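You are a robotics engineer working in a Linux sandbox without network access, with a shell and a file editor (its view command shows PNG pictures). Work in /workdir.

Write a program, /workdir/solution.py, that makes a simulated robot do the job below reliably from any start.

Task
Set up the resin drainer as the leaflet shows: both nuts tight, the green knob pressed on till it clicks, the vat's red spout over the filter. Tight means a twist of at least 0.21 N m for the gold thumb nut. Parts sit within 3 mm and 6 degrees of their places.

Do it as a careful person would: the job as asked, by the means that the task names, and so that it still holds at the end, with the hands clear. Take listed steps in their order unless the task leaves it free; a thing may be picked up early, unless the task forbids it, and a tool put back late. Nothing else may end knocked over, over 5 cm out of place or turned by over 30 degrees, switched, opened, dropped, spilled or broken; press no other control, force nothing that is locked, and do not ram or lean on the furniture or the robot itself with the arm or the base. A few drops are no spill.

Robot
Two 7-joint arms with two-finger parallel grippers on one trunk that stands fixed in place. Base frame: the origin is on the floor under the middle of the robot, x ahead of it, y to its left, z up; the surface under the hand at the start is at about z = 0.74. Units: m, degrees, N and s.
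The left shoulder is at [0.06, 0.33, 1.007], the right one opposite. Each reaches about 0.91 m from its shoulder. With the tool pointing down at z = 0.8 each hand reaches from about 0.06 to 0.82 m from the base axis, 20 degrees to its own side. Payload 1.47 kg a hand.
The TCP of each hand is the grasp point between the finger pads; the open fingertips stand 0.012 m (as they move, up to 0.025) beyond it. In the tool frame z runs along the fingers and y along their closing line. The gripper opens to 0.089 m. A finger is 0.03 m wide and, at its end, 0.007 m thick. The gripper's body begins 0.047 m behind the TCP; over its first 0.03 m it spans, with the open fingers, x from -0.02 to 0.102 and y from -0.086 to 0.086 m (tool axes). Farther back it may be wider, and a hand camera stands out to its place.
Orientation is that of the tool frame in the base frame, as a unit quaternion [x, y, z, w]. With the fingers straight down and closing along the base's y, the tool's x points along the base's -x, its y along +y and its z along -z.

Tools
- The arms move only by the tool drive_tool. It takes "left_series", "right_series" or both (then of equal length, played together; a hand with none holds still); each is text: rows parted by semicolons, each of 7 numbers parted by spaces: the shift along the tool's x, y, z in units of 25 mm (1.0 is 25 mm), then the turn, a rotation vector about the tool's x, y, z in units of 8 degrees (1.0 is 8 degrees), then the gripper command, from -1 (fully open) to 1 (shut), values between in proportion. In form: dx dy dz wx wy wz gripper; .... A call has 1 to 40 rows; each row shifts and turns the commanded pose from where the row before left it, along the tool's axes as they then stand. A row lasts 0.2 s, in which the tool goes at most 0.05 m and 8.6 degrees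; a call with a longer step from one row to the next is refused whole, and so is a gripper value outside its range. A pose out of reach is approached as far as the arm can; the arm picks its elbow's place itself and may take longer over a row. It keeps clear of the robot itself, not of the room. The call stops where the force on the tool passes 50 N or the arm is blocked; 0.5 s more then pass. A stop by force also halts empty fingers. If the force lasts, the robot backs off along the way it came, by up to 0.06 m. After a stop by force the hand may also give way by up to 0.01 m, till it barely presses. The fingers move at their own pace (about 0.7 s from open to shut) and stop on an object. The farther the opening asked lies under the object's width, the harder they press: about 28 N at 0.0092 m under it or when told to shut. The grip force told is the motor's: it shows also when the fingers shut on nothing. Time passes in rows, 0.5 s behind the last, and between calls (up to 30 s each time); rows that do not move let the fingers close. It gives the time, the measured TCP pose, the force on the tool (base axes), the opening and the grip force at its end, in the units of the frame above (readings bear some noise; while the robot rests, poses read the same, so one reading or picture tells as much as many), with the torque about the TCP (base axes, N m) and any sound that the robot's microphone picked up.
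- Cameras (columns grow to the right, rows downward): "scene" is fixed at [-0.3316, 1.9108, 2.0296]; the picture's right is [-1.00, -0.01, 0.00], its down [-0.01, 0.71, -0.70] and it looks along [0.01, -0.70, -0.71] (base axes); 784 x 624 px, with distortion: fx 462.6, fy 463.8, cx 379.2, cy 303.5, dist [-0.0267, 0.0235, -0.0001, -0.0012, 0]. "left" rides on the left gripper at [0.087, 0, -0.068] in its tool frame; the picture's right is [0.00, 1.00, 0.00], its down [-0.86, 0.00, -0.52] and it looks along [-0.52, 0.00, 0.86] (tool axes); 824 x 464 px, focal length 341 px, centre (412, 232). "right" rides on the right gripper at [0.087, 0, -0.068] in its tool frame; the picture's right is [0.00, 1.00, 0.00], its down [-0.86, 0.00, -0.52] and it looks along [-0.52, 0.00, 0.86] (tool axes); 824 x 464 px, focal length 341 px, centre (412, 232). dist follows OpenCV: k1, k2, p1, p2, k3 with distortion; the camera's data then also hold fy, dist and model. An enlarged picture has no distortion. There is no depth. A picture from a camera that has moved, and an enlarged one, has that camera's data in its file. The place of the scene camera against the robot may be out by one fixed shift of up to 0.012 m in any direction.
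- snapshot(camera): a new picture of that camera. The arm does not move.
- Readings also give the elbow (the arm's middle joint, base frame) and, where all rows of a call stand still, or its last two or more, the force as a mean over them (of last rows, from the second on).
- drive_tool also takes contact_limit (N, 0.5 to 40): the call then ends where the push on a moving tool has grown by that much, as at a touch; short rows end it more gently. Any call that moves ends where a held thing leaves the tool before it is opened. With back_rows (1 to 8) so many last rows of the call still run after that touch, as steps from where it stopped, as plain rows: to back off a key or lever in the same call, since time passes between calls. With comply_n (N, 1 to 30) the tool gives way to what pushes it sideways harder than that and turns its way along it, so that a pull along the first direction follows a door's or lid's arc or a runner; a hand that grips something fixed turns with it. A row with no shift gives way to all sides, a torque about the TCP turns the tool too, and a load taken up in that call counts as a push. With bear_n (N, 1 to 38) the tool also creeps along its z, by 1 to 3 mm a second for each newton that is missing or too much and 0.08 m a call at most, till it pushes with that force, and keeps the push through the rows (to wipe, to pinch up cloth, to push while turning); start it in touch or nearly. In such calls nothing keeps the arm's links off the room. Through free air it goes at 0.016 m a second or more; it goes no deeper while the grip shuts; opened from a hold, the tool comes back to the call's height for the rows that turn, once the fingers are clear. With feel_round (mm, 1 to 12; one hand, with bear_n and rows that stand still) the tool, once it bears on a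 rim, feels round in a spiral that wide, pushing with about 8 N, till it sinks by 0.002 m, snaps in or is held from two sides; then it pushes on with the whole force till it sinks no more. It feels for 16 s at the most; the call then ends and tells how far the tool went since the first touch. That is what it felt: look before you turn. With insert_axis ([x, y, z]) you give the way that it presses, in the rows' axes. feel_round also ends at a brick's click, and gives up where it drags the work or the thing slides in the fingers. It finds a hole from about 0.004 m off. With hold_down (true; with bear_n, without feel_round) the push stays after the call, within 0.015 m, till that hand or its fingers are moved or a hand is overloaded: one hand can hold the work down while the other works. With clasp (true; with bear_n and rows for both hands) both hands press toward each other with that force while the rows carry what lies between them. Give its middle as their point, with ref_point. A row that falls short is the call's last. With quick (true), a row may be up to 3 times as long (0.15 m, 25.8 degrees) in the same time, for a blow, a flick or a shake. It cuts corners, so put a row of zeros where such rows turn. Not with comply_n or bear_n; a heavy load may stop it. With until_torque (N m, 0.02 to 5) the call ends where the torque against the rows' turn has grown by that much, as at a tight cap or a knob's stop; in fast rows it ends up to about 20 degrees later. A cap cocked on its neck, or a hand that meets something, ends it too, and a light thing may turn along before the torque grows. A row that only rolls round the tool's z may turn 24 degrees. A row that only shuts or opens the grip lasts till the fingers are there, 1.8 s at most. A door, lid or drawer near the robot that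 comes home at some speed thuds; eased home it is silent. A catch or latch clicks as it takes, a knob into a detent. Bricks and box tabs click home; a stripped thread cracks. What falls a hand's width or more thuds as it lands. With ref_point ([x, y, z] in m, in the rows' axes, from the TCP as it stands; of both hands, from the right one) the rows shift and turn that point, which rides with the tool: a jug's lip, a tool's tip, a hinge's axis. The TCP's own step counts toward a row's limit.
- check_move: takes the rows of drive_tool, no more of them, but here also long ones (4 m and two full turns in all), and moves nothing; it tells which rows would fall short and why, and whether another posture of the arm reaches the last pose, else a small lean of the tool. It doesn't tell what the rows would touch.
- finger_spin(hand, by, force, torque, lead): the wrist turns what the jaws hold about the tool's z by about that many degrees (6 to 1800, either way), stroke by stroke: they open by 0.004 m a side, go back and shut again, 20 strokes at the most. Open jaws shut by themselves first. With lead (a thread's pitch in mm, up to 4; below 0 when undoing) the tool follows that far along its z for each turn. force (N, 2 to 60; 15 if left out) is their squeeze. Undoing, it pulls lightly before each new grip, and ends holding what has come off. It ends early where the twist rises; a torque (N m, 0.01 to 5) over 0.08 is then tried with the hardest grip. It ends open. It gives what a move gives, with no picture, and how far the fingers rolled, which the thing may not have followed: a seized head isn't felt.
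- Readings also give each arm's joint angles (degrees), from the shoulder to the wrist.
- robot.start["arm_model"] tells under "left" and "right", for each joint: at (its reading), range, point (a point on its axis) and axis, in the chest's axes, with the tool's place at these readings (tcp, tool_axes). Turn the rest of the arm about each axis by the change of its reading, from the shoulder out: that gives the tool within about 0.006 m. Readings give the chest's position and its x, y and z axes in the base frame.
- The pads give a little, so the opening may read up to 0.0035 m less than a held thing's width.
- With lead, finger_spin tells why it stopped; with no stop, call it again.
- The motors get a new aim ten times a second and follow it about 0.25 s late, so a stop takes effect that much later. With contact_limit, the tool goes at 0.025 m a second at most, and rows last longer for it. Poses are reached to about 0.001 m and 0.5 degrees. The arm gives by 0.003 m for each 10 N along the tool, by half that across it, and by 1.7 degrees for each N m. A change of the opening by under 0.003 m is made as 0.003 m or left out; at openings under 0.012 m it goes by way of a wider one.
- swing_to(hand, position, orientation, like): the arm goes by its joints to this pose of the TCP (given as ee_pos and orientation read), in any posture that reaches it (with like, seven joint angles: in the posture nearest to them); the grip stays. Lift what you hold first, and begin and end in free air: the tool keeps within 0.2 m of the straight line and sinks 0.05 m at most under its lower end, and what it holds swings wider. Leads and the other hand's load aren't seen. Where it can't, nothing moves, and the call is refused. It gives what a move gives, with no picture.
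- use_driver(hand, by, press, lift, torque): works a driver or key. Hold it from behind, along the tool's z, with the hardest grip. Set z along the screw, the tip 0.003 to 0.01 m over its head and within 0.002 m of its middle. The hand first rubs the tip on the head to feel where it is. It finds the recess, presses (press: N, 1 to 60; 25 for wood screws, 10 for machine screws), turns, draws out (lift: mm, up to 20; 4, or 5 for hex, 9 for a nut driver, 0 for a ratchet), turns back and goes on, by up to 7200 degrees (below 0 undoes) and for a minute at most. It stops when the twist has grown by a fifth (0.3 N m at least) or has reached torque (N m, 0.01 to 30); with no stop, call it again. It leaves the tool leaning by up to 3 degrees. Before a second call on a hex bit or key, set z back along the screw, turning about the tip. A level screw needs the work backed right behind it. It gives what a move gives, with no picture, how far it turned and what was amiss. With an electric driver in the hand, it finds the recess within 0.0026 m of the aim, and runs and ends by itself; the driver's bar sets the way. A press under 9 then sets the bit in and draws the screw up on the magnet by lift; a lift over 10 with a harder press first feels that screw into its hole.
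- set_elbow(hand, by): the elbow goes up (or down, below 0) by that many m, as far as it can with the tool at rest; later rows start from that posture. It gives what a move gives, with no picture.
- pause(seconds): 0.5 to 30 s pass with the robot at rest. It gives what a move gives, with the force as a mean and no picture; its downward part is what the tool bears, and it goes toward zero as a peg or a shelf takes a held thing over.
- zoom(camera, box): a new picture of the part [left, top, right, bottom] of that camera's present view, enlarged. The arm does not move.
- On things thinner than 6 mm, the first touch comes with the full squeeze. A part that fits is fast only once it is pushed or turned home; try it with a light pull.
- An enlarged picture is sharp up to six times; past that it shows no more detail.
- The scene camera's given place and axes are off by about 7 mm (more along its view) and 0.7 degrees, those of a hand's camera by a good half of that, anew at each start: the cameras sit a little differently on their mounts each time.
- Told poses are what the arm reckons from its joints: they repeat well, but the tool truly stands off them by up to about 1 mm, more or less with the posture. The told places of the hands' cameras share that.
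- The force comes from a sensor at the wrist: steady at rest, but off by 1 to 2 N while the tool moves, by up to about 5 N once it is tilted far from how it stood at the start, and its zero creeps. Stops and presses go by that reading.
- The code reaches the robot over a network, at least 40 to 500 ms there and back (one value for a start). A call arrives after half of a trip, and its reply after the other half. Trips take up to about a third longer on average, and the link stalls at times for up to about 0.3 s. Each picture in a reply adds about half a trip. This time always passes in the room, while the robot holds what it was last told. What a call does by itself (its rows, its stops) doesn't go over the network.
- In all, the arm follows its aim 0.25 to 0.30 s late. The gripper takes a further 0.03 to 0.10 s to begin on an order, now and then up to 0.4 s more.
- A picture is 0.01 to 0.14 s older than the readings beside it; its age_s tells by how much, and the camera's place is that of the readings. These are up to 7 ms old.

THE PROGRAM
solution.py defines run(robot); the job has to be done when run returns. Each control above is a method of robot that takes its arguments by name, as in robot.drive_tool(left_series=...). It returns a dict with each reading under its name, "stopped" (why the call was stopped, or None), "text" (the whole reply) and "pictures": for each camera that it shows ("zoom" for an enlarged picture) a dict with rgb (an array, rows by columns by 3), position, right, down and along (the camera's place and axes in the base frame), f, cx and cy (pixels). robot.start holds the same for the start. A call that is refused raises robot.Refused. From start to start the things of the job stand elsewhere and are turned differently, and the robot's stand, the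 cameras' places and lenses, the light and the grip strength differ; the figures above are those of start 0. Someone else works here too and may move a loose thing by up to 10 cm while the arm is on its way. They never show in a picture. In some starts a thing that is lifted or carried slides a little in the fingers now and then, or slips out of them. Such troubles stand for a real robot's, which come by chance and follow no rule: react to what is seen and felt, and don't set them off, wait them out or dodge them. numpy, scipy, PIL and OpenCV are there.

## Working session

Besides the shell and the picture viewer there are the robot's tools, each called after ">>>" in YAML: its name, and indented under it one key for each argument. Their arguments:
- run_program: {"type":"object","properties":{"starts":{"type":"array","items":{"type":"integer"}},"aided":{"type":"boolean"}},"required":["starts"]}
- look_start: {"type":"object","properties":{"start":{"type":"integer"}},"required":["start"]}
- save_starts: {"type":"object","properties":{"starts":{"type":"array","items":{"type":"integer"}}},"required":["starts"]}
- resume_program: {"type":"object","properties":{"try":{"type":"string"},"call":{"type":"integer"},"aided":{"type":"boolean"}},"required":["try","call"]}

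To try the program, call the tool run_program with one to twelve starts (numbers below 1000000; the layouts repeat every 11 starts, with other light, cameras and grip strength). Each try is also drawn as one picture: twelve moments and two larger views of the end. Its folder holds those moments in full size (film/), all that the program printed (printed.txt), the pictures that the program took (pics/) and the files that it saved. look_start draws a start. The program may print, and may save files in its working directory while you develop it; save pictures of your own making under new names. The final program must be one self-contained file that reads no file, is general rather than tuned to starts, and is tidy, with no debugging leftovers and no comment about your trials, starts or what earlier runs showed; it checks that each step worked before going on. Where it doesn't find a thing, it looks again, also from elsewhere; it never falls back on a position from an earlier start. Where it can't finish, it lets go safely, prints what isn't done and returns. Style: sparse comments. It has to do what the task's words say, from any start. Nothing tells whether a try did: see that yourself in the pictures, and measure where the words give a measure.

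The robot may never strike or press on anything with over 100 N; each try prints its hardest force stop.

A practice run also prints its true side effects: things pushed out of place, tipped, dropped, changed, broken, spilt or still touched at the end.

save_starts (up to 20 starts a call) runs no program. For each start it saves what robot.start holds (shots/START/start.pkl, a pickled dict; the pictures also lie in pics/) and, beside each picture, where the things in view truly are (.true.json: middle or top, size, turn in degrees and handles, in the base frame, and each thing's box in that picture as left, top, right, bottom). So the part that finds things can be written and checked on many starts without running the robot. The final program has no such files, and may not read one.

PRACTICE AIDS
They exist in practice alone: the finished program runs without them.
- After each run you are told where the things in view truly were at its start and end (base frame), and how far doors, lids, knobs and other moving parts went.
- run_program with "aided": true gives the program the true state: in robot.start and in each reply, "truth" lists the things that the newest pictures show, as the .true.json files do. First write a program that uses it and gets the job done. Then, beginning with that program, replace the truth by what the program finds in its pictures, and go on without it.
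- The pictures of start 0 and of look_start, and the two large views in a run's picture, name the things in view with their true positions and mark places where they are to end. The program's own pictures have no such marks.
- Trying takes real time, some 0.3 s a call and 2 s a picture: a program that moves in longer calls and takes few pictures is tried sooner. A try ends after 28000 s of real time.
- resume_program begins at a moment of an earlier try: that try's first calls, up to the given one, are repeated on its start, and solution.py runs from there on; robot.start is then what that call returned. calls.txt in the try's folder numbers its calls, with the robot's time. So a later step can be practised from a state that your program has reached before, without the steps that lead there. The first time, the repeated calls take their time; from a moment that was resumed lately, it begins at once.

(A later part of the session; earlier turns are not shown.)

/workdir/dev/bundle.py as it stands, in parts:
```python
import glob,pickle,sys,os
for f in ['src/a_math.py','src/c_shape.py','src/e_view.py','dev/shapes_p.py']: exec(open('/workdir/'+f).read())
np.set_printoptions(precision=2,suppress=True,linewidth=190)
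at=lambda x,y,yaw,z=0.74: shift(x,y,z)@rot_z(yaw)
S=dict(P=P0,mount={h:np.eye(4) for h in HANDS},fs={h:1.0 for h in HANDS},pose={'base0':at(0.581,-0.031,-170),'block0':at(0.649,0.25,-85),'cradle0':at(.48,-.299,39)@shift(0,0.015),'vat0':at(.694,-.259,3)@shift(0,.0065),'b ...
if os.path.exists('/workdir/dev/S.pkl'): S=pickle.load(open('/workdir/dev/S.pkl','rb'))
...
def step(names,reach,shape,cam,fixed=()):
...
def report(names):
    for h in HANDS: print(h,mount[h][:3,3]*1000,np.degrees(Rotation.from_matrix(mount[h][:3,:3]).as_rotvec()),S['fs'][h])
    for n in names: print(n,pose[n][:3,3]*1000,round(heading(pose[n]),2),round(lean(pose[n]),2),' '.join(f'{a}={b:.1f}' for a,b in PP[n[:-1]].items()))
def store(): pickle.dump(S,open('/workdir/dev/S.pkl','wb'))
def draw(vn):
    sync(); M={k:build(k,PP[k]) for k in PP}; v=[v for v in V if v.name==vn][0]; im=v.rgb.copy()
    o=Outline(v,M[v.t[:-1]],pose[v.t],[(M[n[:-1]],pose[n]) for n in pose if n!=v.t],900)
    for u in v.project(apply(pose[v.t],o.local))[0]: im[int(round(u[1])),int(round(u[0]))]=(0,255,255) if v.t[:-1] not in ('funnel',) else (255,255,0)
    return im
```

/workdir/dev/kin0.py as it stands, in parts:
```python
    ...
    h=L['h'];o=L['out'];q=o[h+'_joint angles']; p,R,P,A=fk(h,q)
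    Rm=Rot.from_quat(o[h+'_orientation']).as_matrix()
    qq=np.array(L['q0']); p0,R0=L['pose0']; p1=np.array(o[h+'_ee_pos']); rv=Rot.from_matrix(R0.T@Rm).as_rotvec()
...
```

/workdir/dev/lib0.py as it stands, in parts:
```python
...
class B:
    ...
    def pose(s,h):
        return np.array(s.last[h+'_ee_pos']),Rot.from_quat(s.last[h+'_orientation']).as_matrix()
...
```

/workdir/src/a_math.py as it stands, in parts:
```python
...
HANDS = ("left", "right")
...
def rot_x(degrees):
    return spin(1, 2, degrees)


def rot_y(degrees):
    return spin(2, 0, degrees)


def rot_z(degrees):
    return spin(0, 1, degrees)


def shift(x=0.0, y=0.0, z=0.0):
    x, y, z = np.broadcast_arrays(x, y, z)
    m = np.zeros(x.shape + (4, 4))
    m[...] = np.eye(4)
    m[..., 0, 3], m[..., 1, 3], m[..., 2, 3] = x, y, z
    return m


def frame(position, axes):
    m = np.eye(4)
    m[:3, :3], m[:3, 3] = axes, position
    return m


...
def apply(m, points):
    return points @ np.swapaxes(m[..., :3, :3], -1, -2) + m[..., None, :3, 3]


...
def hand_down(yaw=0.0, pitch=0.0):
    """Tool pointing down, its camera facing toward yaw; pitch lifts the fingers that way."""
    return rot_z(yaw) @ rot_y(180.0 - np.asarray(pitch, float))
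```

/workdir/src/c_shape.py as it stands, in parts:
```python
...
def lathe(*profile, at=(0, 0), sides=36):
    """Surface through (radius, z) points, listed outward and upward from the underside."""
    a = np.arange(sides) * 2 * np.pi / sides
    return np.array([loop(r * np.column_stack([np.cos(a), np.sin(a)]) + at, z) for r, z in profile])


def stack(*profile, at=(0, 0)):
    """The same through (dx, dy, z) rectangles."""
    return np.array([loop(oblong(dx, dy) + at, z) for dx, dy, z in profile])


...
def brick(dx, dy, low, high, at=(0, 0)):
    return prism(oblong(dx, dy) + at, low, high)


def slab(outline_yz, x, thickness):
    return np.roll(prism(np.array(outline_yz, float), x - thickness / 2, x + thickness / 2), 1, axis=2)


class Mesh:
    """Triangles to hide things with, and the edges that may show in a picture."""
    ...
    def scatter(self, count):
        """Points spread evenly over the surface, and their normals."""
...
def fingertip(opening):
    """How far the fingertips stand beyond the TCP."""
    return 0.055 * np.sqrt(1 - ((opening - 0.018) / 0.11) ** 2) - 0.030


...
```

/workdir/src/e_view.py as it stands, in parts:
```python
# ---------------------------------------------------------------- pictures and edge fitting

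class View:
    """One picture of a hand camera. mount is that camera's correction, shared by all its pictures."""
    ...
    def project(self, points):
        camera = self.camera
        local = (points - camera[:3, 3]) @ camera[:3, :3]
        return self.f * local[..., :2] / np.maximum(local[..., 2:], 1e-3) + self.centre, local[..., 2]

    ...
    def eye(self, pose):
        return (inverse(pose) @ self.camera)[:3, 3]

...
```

View /tmp/m.png

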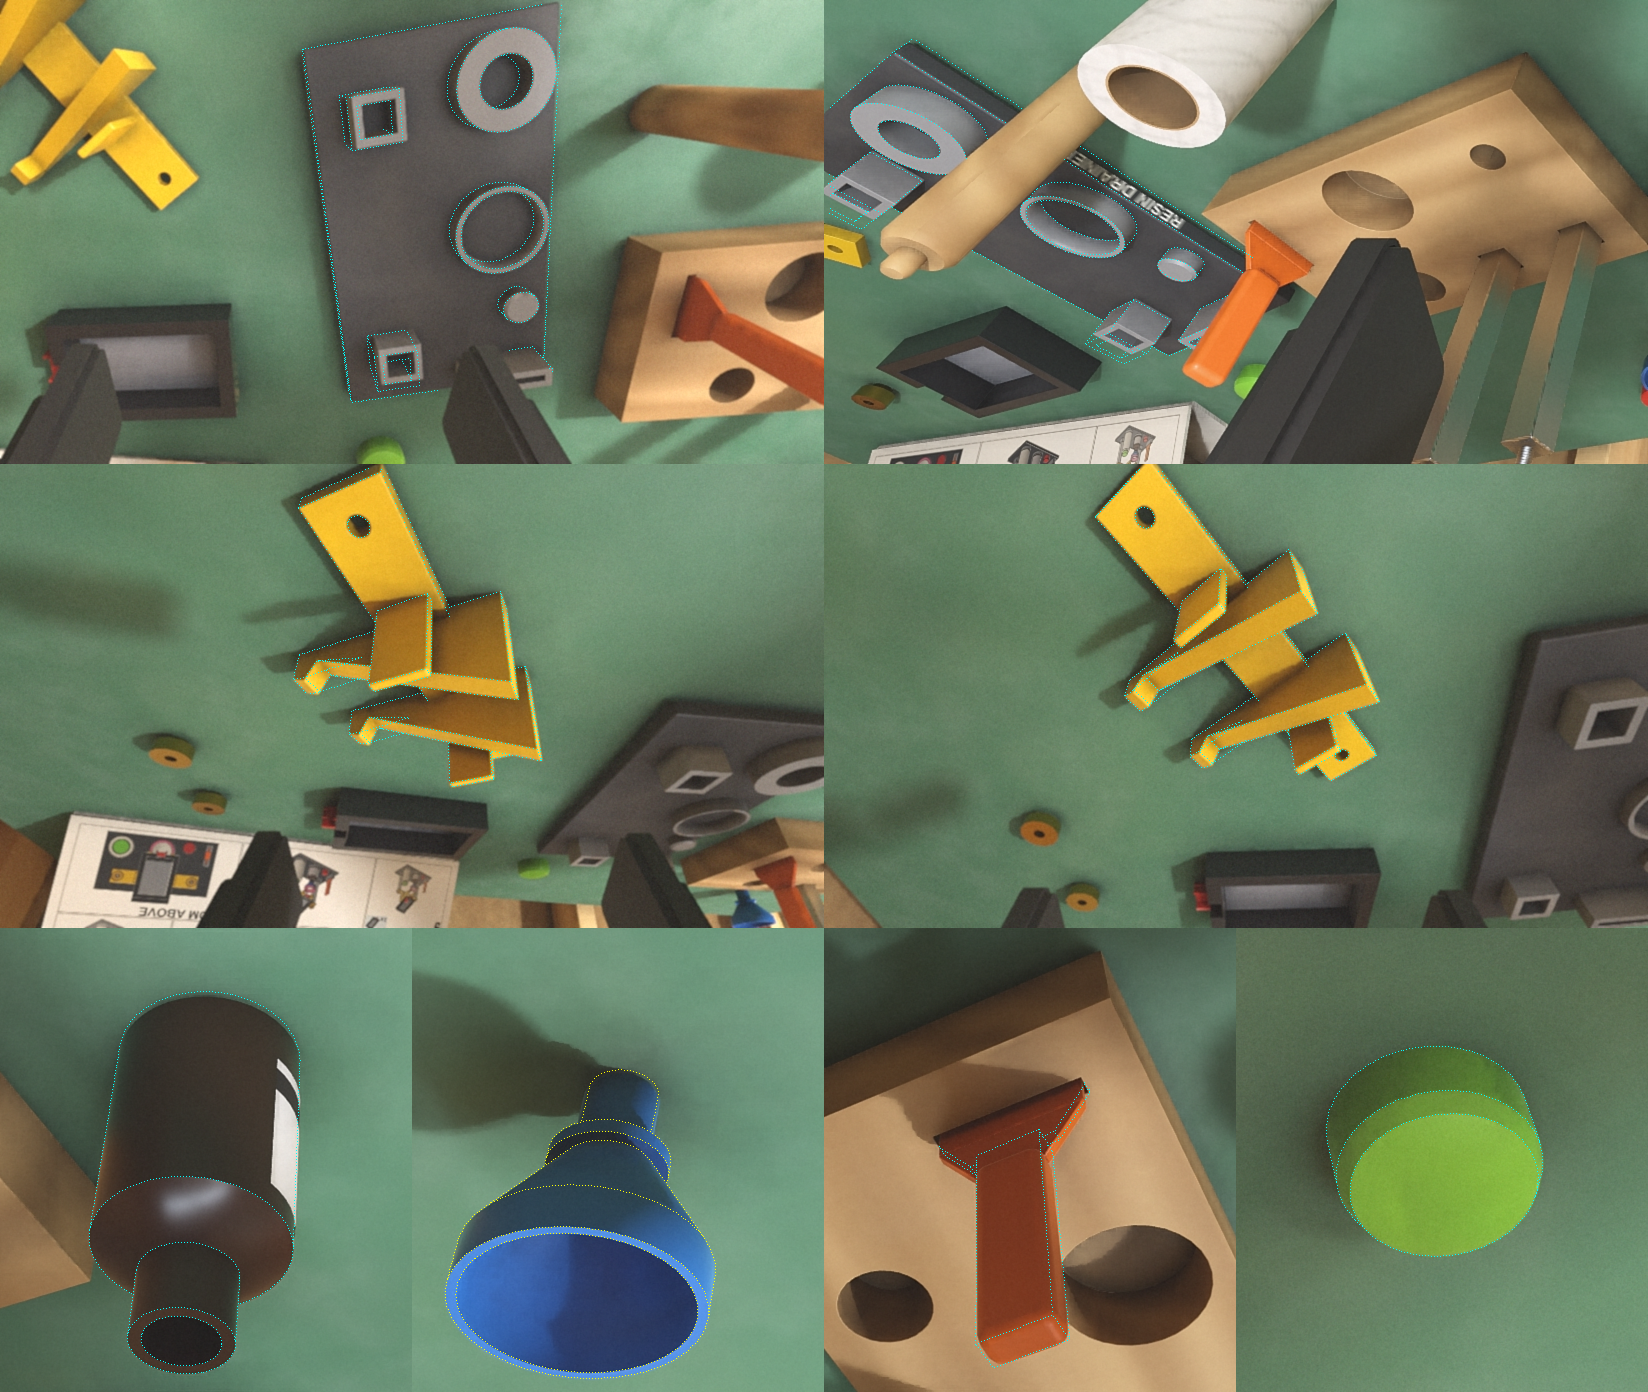

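```bash
cd /workdir; cat > /tmp/r.py <<'EOF'
exec(open('/workdir/dev/bundle.py').read())
PP['base'].update(h=12,kh=36,ky=46,kx=92,ki=22,ko=32,six=6.5,siy=53,sh=40,bx=0,by=-38,ry=-38,rx=100,px=-66,py=-54,sy=-38)
PP['scraper'].update(bt=4,bw=50,h1=34,w2=22,h2=52,ht=12,hw=21,h=124)
PP['post'].update(w=20,h1=162,rp=3.5)
PP['block'].update(sw=6.5,sl=53,p1=-85,p2=-20)
pose['post0']=at(.686,.344,-84.7,.746);pose['post1']=at(.692,.279,-84.7,.746);pose['scraper0']=at(.628,.15,-84.7,.746)
N=['base0','post0','post1','scraper0','block0']
ANCH=3e-4
FX=[('block','lx'),('block','ly'),('block','h')]
for r in [2.5,2,2,2,1.5,1.5]: s=step(N,r/1000,True,False,FX)
N=list(pose); S['fs']={h:1.0 for h in HANDS}
for r in [1.5,1.2,1.2,1,1,1,1,.8,.8]: s=step(N,r/1000,True,True,FX)
print(s)
report(['base0','post0','post1','scraper0','block0','knob0','vat0']); store()
cv2.imwrite('/tmp/m.png',np.vstack([np.hstack([draw('l1_base0'),draw('l6_base0')]),np.hstack([draw(n)[:,206:618] for n in ['l4_scraper0','l3_scraper0','l1_post0','l0_post1']])])[...,::-1])
EOF
time python3 /tmp/r.py
```

```text
{'base0': 0.29, 'block0': 0.14, 'bottle0': 0.11, 'filter0': 0.05, 'funnel0': 0.08, 'post0': 0.25, 'post1': 0.18, 'roll0': 0.09, 'scraper0': 0.3, 'spindle0': 0.1, 'cap0': 0.15, 'cradle0': 0.15, 'nut0': 0.11, 'nut1': 0.1, 'vat0': 0.13, 'knob0': 0.05}
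left [ 2.45 -4.56 -3.92] [ 0.4   0.04 -0.15] 0.9999999857885843
right [-3.4  -5.1  -6.21] [-0.27  0.32 -0.42] 1.0000000197533194
base0 [581.26 -30.46 740.  ] -169.74 0.0 lx=279.2 ly=158.5 h=13.2 sx=-118.0 sy=-39.7 sox=15.9 soy=61.9 six=5.1 siy=51.0 sh=41.5 px=-65.9 py=-55.8 pr=13.0 ph=22.8 bx=-0.0 by=-39.8 bo=32.1 bi=28.5 bh=25.8 rx=99.9 ry=-39.6 ro=30.1 ri=16.1 rh=29.8 kx=92.0 ky=45.9 ko=32.0 ki=20.5 kh=35.5
post0 [686.25 343.97 746.  ] -84.28 0.14 w=19.2 h1=161.9 rp=3.1 h=183.5
post1 [692.37 279.29 746.  ] -83.9 0.2 w=19.2 h1=161.9 rp=3.1 h=183.5
scraper0 [628.31 149.85 746.  ] -81.86 0.85 bt=4.0 bw=49.6 h1=35.0 w2=22.5 h2=54.6 ht=9.8 hw=21.1 h=123.8
block0 [649.57 250.29 740.  ] -84.73 0.0 lx=250.0 ly=150.0 h=34.0 ax=15.0 ay=-38.1 ar=27.9 bx=-80.0 by=-38.0 br=10.4 cx=45.0 cy=44.9 cr=16.9 p1=-86.4 p2=-20.2 py=44.9 pw=22.5 sx=102.9 sy=-25.8 sw=6.6 sl=51.2
knob0 [803.1  -51.53 740.  ] 0.0 0.0 r=21.1 h=15.9 c=4.0 c2=2.0
vat0 [ 694.14 -252.56  740.01] 2.48 0.0 lx=91.8 ly=139.6 h=27.2 ix=68.0 iy=116.2 fl=3.4 sw=25.9 sl=12.9 s0=17.2 s1=17.3<string>:49: RuntimeWarning: divide by zero encountered in divide

real	0m15.039s
user	0m25.371s
sys	0m0.483s
```

View /tmp/m.png

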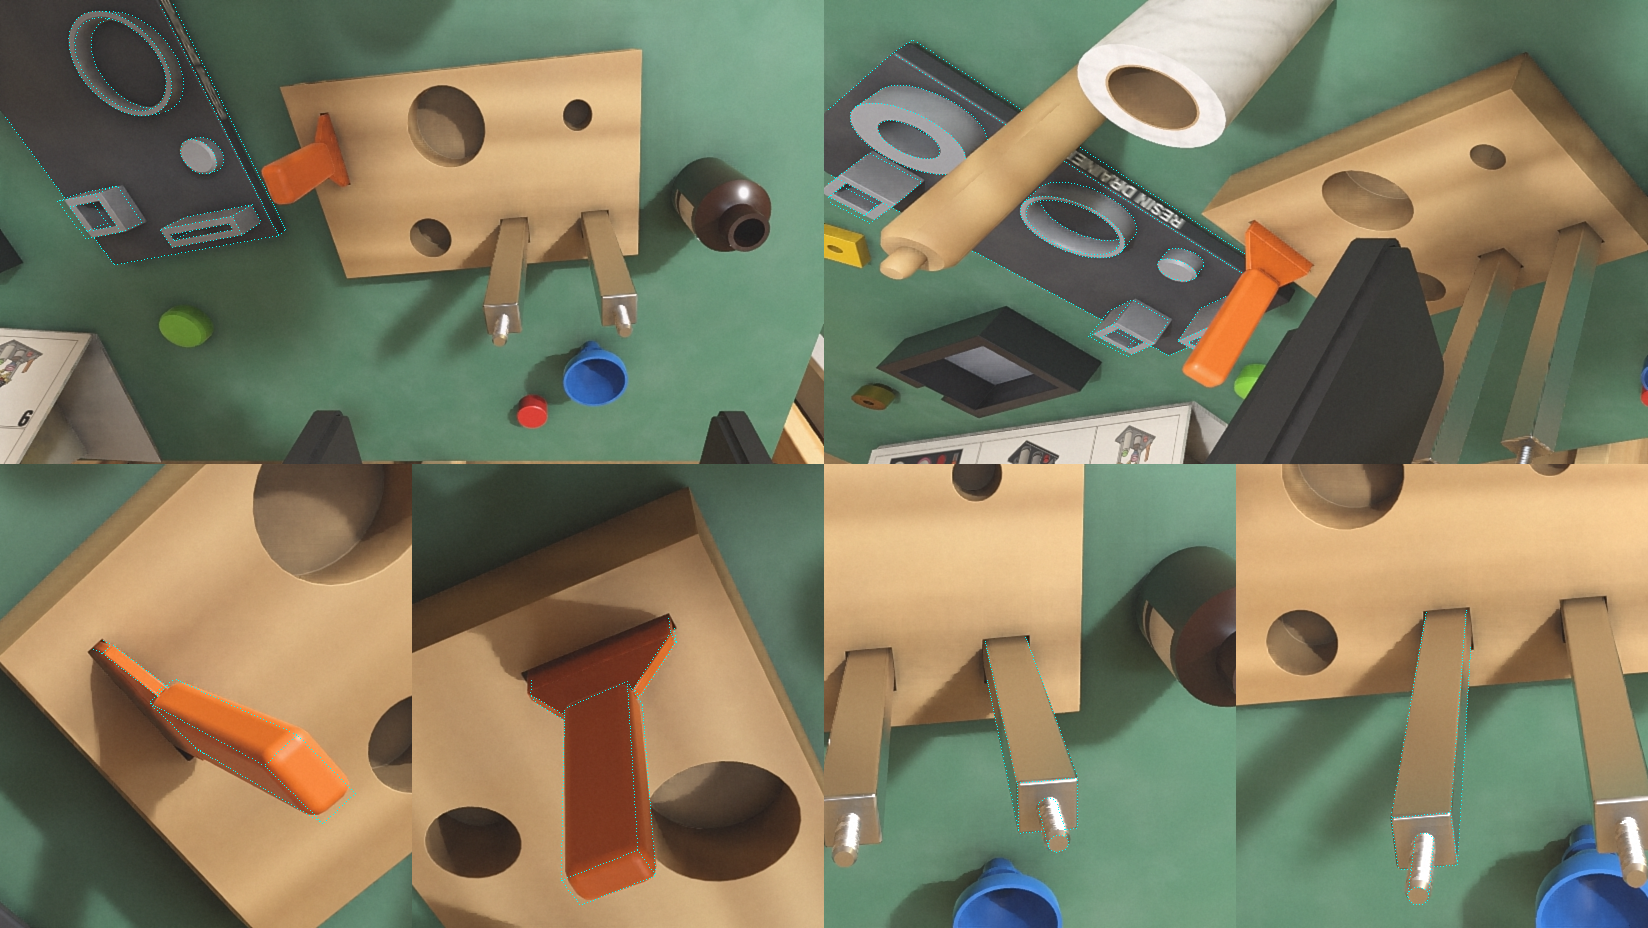

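```bash
cd /workdir; cat > src/d_parts.py <<'EOF'
# ---------------------------------------------------------------- the kit

def box(dx, dy, low, high, at=(0, 0), corner=0.0, under=np.eye(4)):
    """A solid to keep clear of: (pose, half sizes and corner radius)."""
    return (under @ shift(at[0] / 1000, at[1] / 1000, (low + high) / 2000),
            np.array([dx / 2, dy / 2, (high - low) / 2, corner]) / 1000)


def drum(radius, low, high, at=(0, 0)):
    return box(2 * radius, 2 * radius, low, high, at, radius)


def mm(x=0.0, y=0.0, z=0.0):
    return shift(x / 1000, y / 1000, z / 1000)


class Grip:
    """A way to hold a part: the tool's pose in the part's frame once the fingers are shut on it."""

    def __init__(self, width, low, tilt, cost=0.0, at=np.eye(4), beyond=18.0):
        self.width, self.tilt = width / 1000, tilt
        self.cost = cost + abs(tilt) / 30
        sin = np.sin(np.radians(tilt))
        tips = mm(beyond * sin, 0, low + 15 * abs(sin)) @ hand_down(0, tilt)
        self.pose = at @ tips @ shift(0, 0, -fingertip(self.width))


def grips(width, low, tilts, cost=0.0, **place):
    return [Grip(width, low, tilt, cost, **place) for tilt in tilts]


class Part:
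    """symmetry: how many turns about z look alike. rests: its poses on the bench, upright first."""

    def __init__(self, colours, mesh, solids, symmetry=1, holds=(), rests=()):
        self.colours, self.mesh, self.solids = colours, mesh, solids
        self.symmetry, self.grips = symmetry, list(holds)
        self.round = symmetry > 4
        self.rests = [np.eye(4)]
        for turn in rests:
            middle = turn[:3, :3] @ mesh.middle
            self.rests.append(shift(-middle[0], -middle[1], -apply(turn, mesh.points)[:, 2].min()) @ turn)
        self.skin = mesh.scatter(160)[0]


def hole(radius, z, at):
    return lathe((radius + 0.5, z), (radius, z), (radius, z - 3), at=at)


def socket(dx, dy, inner_x, inner_y, top, at):
    return stack((0, 0, 12), (dx, dy, 12), (dx, dy, top), (inner_x, inner_y, top), (inner_x, inner_y, 12), at=at)


def ring(outer, inner, top, at):
    return lathe((0, 12), (outer, 12), (outer, top), (inner, top), (inner, 12), at=at)


SLOT, PEG, BOTTLE_RING, SPINDLE_RING = (-118, -40), (-66, -56), (0, -40), (100, -40)
SOCKETS = ((-92, 46), (92, 46))
BLOCK_HOLES = ((-85, 45), (-20, 45))
RAMP = mm(0, -60.0, 9.4) @ rot_x(25)
ROUND = 24
TILTS = (0, 15, 30, 45, 55, 65, 80, 95, -15, -30, -45, -65, -90)
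MILD = (0, 15, -15, 30, -30, 45, -45)
ON_SIDE, HEAD_DOWN = rot_y(-90), rot_y(180)

PARTS = {
    "base": Part(("slate",), Mesh(
        brick(280, 160, 0, 12), socket(16, 62, 5.1, 51, 42, SLOT),
        lathe((0, 12), (13, 12), (13, 23), (0, 23), at=PEG), ring(32, 28.5, 26, BOTTLE_RING),
        ring(30, 16.1, 30, SPINDLE_RING), *[socket(32, 32, 20.5, 20.5, 36, at) for at in SOCKETS]),
        [box(280, 160, 0, 12), box(16, 62, 12, 42, SLOT), drum(13, 12, 23, PEG), drum(32, 12, 26, BOTTLE_RING),
         drum(30, 12, 30, SPINDLE_RING), *[box(32, 32, 12, 36, at) for at in SOCKETS]]),
    "block": Part(("wood",), Mesh(
        brick(250, 150, 0, 34), hole(28, 34, (15, -38)), hole(10.4, 34, (-80, -38)), hole(17, 34, (45, 45))),
        [box(250, 150, 0, 34)]),
    "scraper": Part(("orange",), Mesh(
        stack((0, 0, 0), (4, 50, 0), (4, 50, 35), (4, 22, 54), (0, 0, 54)), brick(10.5, 21, 54, 123.5)),
        [box(4, 50, 0, 54), box(12, 22, 54, 124)], 2,
        grips(12, 84, TILTS, at=rot_z(90)) + grips(22, 84, MILD, 1.5), [rot_y(-92.7)]),
    "cap": Part(("red",), Mesh(lathe((0, 0), (16.5, 0), (16.5, 18.2), (0, 18.2))),
                [drum(16.5, 0, 18.2)], ROUND, grips(33, 3.5, TILTS), [ON_SIDE, HEAD_DOWN]),
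    "spindle": Part(("wood",), Mesh(lathe((0, 0), (16, 0), (16, 128), (6, 128), (6, 141), (0, 141))),
                    [drum(16, 0, 128), drum(6, 128, 141)], ROUND,
                    grips(32, 88, TILTS, beyond=12) + grips(32, 58, (65, 90, 115, -65, -90), 1, beyond=12),
                    [ON_SIDE]),
    "bottle": Part(("black", "white"), Mesh(
        lathe((0, 0), (27, 0), (27, 70), (13.5, 80), (13.5, 100), (10.1, 100), (10.1, 60))),
        [drum(27, 0, 72), drum(20, 72, 78), drum(13.5, 78, 100)], ROUND,
        grips(54, 42, TILTS) + grips(27, 82, TILTS, 0.8), [ON_SIDE]),
    "funnel": Part(("blue",), Mesh(lathe(
        (0, 0), (8.8, 0), (8.8, 18), (15, 18), (15, 21.3), (11.5, 21.3), (30, 45.2), (30, 55.2), (27.6, 55.2),
        (27.6, 46), (8, 21))),
        [drum(9, 0, 18), drum(15, 18, 27), drum(21, 27, 34), drum(26, 34, 40), drum(30, 40, 55)], ROUND,
        grips(60, 38, TILTS), [rot_y(-65), HEAD_DOWN]),
    "roll": Part(("white",), Mesh(lathe((17.4, 0), (29, 0), (29, 110), (17.4, 110), (17.4, 0))),
                 [drum(29, 0, 110)], ROUND, grips(58, 72, TILTS) + grips(58, 42, (65, 90, -65, -90), 1), [ON_SIDE]),
    "knob": Part(("lime",), Mesh(lathe((0, 0), (21, 0), (21, 12), (19, 16), (0, 16))),
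                 [drum(21, 0, 16)], ROUND, grips(42, 3.5, TILTS), [HEAD_DOWN, ON_SIDE]),
    "filter": Part(("pink",), Mesh(lathe(
        (0, 0), (10, 0), (24, 18), (26.7, 18), (26.7, 27), (30, 27), (30, 38), (24.4, 38), (24.4, 18), (0, 5))),
        [drum(18, 0, 10), drum(27, 10, 27), drum(30, 27, 38)], ROUND, grips(60, 29, TILTS),
        [rot_y(-47), HEAD_DOWN]),
    "post": Part(("any",), Mesh(brick(19.5, 19.5, 0, 162), lathe((0, 162), (3.2, 162), (3.2, 183.5), (0, 183.5), sides=18)),
                 [box(20, 20, 0, 162), drum(4, 162, 184)], 4,
                 grips(20, 126, TILTS, beyond=7) + grips(20, 70, (65, 90, 115, -65, -90), 1, beyond=7), [ON_SIDE]),
    "cradle": Part(("yellow",), Mesh(brick(214, 36, 0, 7.3), *[piece for s in (1, -1) for piece in (
        hole(4.5, 7.3, (s * 92, 0)), brick(5, 27, 7.3, 55, (s * 49.5, 0)),
        slab([(-60, 0), (45, 0), (45, 58.3), (-60, 9.4)], s * 28.5, 13),
        slab([(-74, 0), (-60, 0), (-60, 9.4), (-65.8, 20), (-74, 18.5)], s * 28.5, 13))]),
        [box(214, 36, 0, 7.3)] + [solid for s in (1, -1) for solid in (
            box(5, 27, 0, 55, (s * 49.5, 0)), box(13, 14, 0, 20, (s * 28.5, -67)),
            box(13, 35, 0, 25, (s * 28.5, -42.5)), box(13, 35, 0, 42, (s * 28.5, -7.5)),
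            box(13, 35, 0, 58, (s * 28.5, 27.5)))], 1,
        [grip for yaw in (90, 270) for grip in grips(70, 14, MILD, at=mm(0, 32) @ rot_z(yaw), beyond=0)]
        + [grip for yaw in (0, 180) for grip in grips(36, 2.5, (0,), 1.0, at=rot_z(yaw))]
        + [grip for yaw in (90, 270) for s in (1, -1)
           for grip in grips(13, 22, MILD, 1.5, at=mm(s * 28.5, 30) @ rot_z(yaw), beyond=0)]),
    "nut": Part(("gold",), Mesh(lathe((4.2, 0), (13.75, 0), (13.75, 14), (4.2, 14), (4.2, 0))),
                [drum(14, 0, 14)], ROUND, grips(27.3, 3, TILTS), [ON_SIDE]),
    "vat": Part(("black", "slate"), Mesh(
        stack((0, 0, 0), (92, 140, 0), (92, 140, 27), (68, 116, 27), (68, 116, 3.3), (0, 0, 3.3)),
        brick(26, 13, 13, 19, (0, -76.5))),
        [box(92, 140, 0, 3.3), box(26, 13, 12, 22, (0, -76.5))]
        + [box(12, 140, 0, 27, (s * 40, 0)) for s in (1, -1)] + [box(92, 12, 0, 27, (0, s * 64)) for s in (1, -1)], 1,
        [grip for yaw in (0, 180) for grip in grips(12, 7, (0, 15, -15), 0.5, at=mm(0, 64) @ rot_z(yaw), beyond=0)]
        + [grip for yaw in (90, 270) for s in (1, -1) for y in (30, 0, -30)
           for grip in grips(12, 7, (0, 25, -25, 45, -45, 55, -55), at=mm(s * 40, y) @ rot_z(yaw), beyond=0)],
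        [HEAD_DOWN]),
}


EOF
cat > dev/truth.py <<'EOF'
import json,pickle
NAMES={'drainer base':'base','square post':'post','small brown bottle':'bottle','blue funnel':'funnel','pink filter':'filter','yellow cradle':'cradle','small black vat':'vat','orange scraper':'scraper','red bottle top':'cap','wooden spindle':'spindle','short paper roll':'roll','gold thumb nut':'nut','green knob':'knob','wooden parts block':'block','leaflet':'leaflet'}
def tpose(t):
    k=NAMES[t['name']]; c=t['centre']
    if k=='funnel' and t['tilt']>30: return shift(c[0],c[1],0.74)@rot_z(FUNYAW.get(t['yaw'],0))@PARTS[k].rests[1]
    T=shift(c[0],c[1],t['foot_top_z'][0])@rot_z(t['yaw'])
    if k=='cradle': T=T@mm(0,14.6)
    if k=='vat': T=T@mm(0,6.5)
    return T
FUNYAW={162.0:65,34.0:25}
def truth(s):
    out={}
    for ss in (s%11,s%11+11):
        for c in ['scene','left','right']:
            try: L=json.load(open(f'/workdir/shots/{ss}/pics/000_{c}.true.json'))['things']
            except FileNotFoundError: continue
            for t in L: out[(t['name'],tuple(t['centre']))]=t
    res={}
    for t in out.values():
        k=NAMES[t['name']]
        if k in('post','nut'): k+='2' if k+'1' in res else '1'
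        res[k]=tpose(t)
    return res
def kind(n): return n.rstrip('12')
EOF
cat > /tmp/r.py <<'EOF'
for f in ['src/a_math.py','src/c_shape.py','src/d_parts.py','src/e_view.py','dev/truth.py']: exec(open('/workdir/'+f).read())
import matplotlib; matplotlib.use('Agg'); import matplotlib.pyplot as plt
D={}
for s in range(20):
    st=pickle.load(open(f'shots/{s}/start.pkl','rb')); T=truth(s); T.pop('leaflet',0)
    for h in HANDS:
        v=View(st['pictures'][h],h,np.eye(4),frame(st[h+'_ee_pos'],Rotation.from_quat(st[h+'_orientation']).as_matrix()),0.0888)
        lab=np.zeros(v.rgb.shape[:2],np.uint8); names=sorted(T,key=lambda n:(n not in('base','block'),-v.project(T[n][:3,3])[1]))
        for i,n in enumerate(names+['f']):
            m,P=(v.fingers,v.tool) if n=='f' else (PARTS[kind(n)].mesh,T[n])
            uv,z=v.project(apply(P,m.triangles))
            for t in uv[z.min(1)>0.01]: cv2.fillConvexPoly(lab,np.round(t).astype(np.int32),i+1)
        im=cv2.GaussianBlur(v.rgb.astype('f4'),(0,0),1)+1
        g=(im[...,1]>im[...,0]*1.1)&(im[...,1]>im[...,2]*1.05); ref=np.median(im[g],axis=0)
        F=np.stack([np.log(im[...,0]/im[...,1]*ref[1]/ref[0]),np.log(im[...,2]/im[...,1]*ref[1]/ref[2]),np.log(im.max(2)/ref[1])],2)
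        if s<8: print(s,h,ref,np.log(ref/ref[1]).round(2))
        for i,n in enumerate(['table']+names):
            m=cv2.erode((lab==i).astype('u1'),np.ones((11,11) if n!='table' else (21,21)))>0
            if n=='table': m&=g
            if m.sum(): p=F[m]; D.setdefault(kind(n),[]).append(p[np.random.randint(len(p),size=60)])
fig,ax=plt.subplots(1,2,figsize=(17,8))
col=dict(table='darkgreen',base='gray',block='tan',scraper='darkorange',cap='red',spindle='sienna',bottle='black',funnel='blue',roll='cyan',knob='lime',filter='hotpink',cradle='yellow',nut='olive',vat='purple')
for n,c in col.items():
    p=np.concatenate(D[n]); ax[0].scatter(p[:,0],p[:,1],s=2,c=c,label=n); ax[1].scatter(p[:,0],p[:,2],s=2,c=c)
ax[0].legend(markerscale=6); ax[0].grid(); ax[1].grid(); plt.tight_layout(); plt.savefig('/tmp/m.png')
EOF
python3 /tmp/r.py
```

```text
Traceback (most recent call last):
  File "/tmp/r.py", line 2, in <module>
    import matplotlib; matplotlib.use('Agg'); import matplotlib.pyplot as plt
    ^^^^^^^^^^^^^^^^^
ModuleNotFoundError: No module named 'matplotlib'
```

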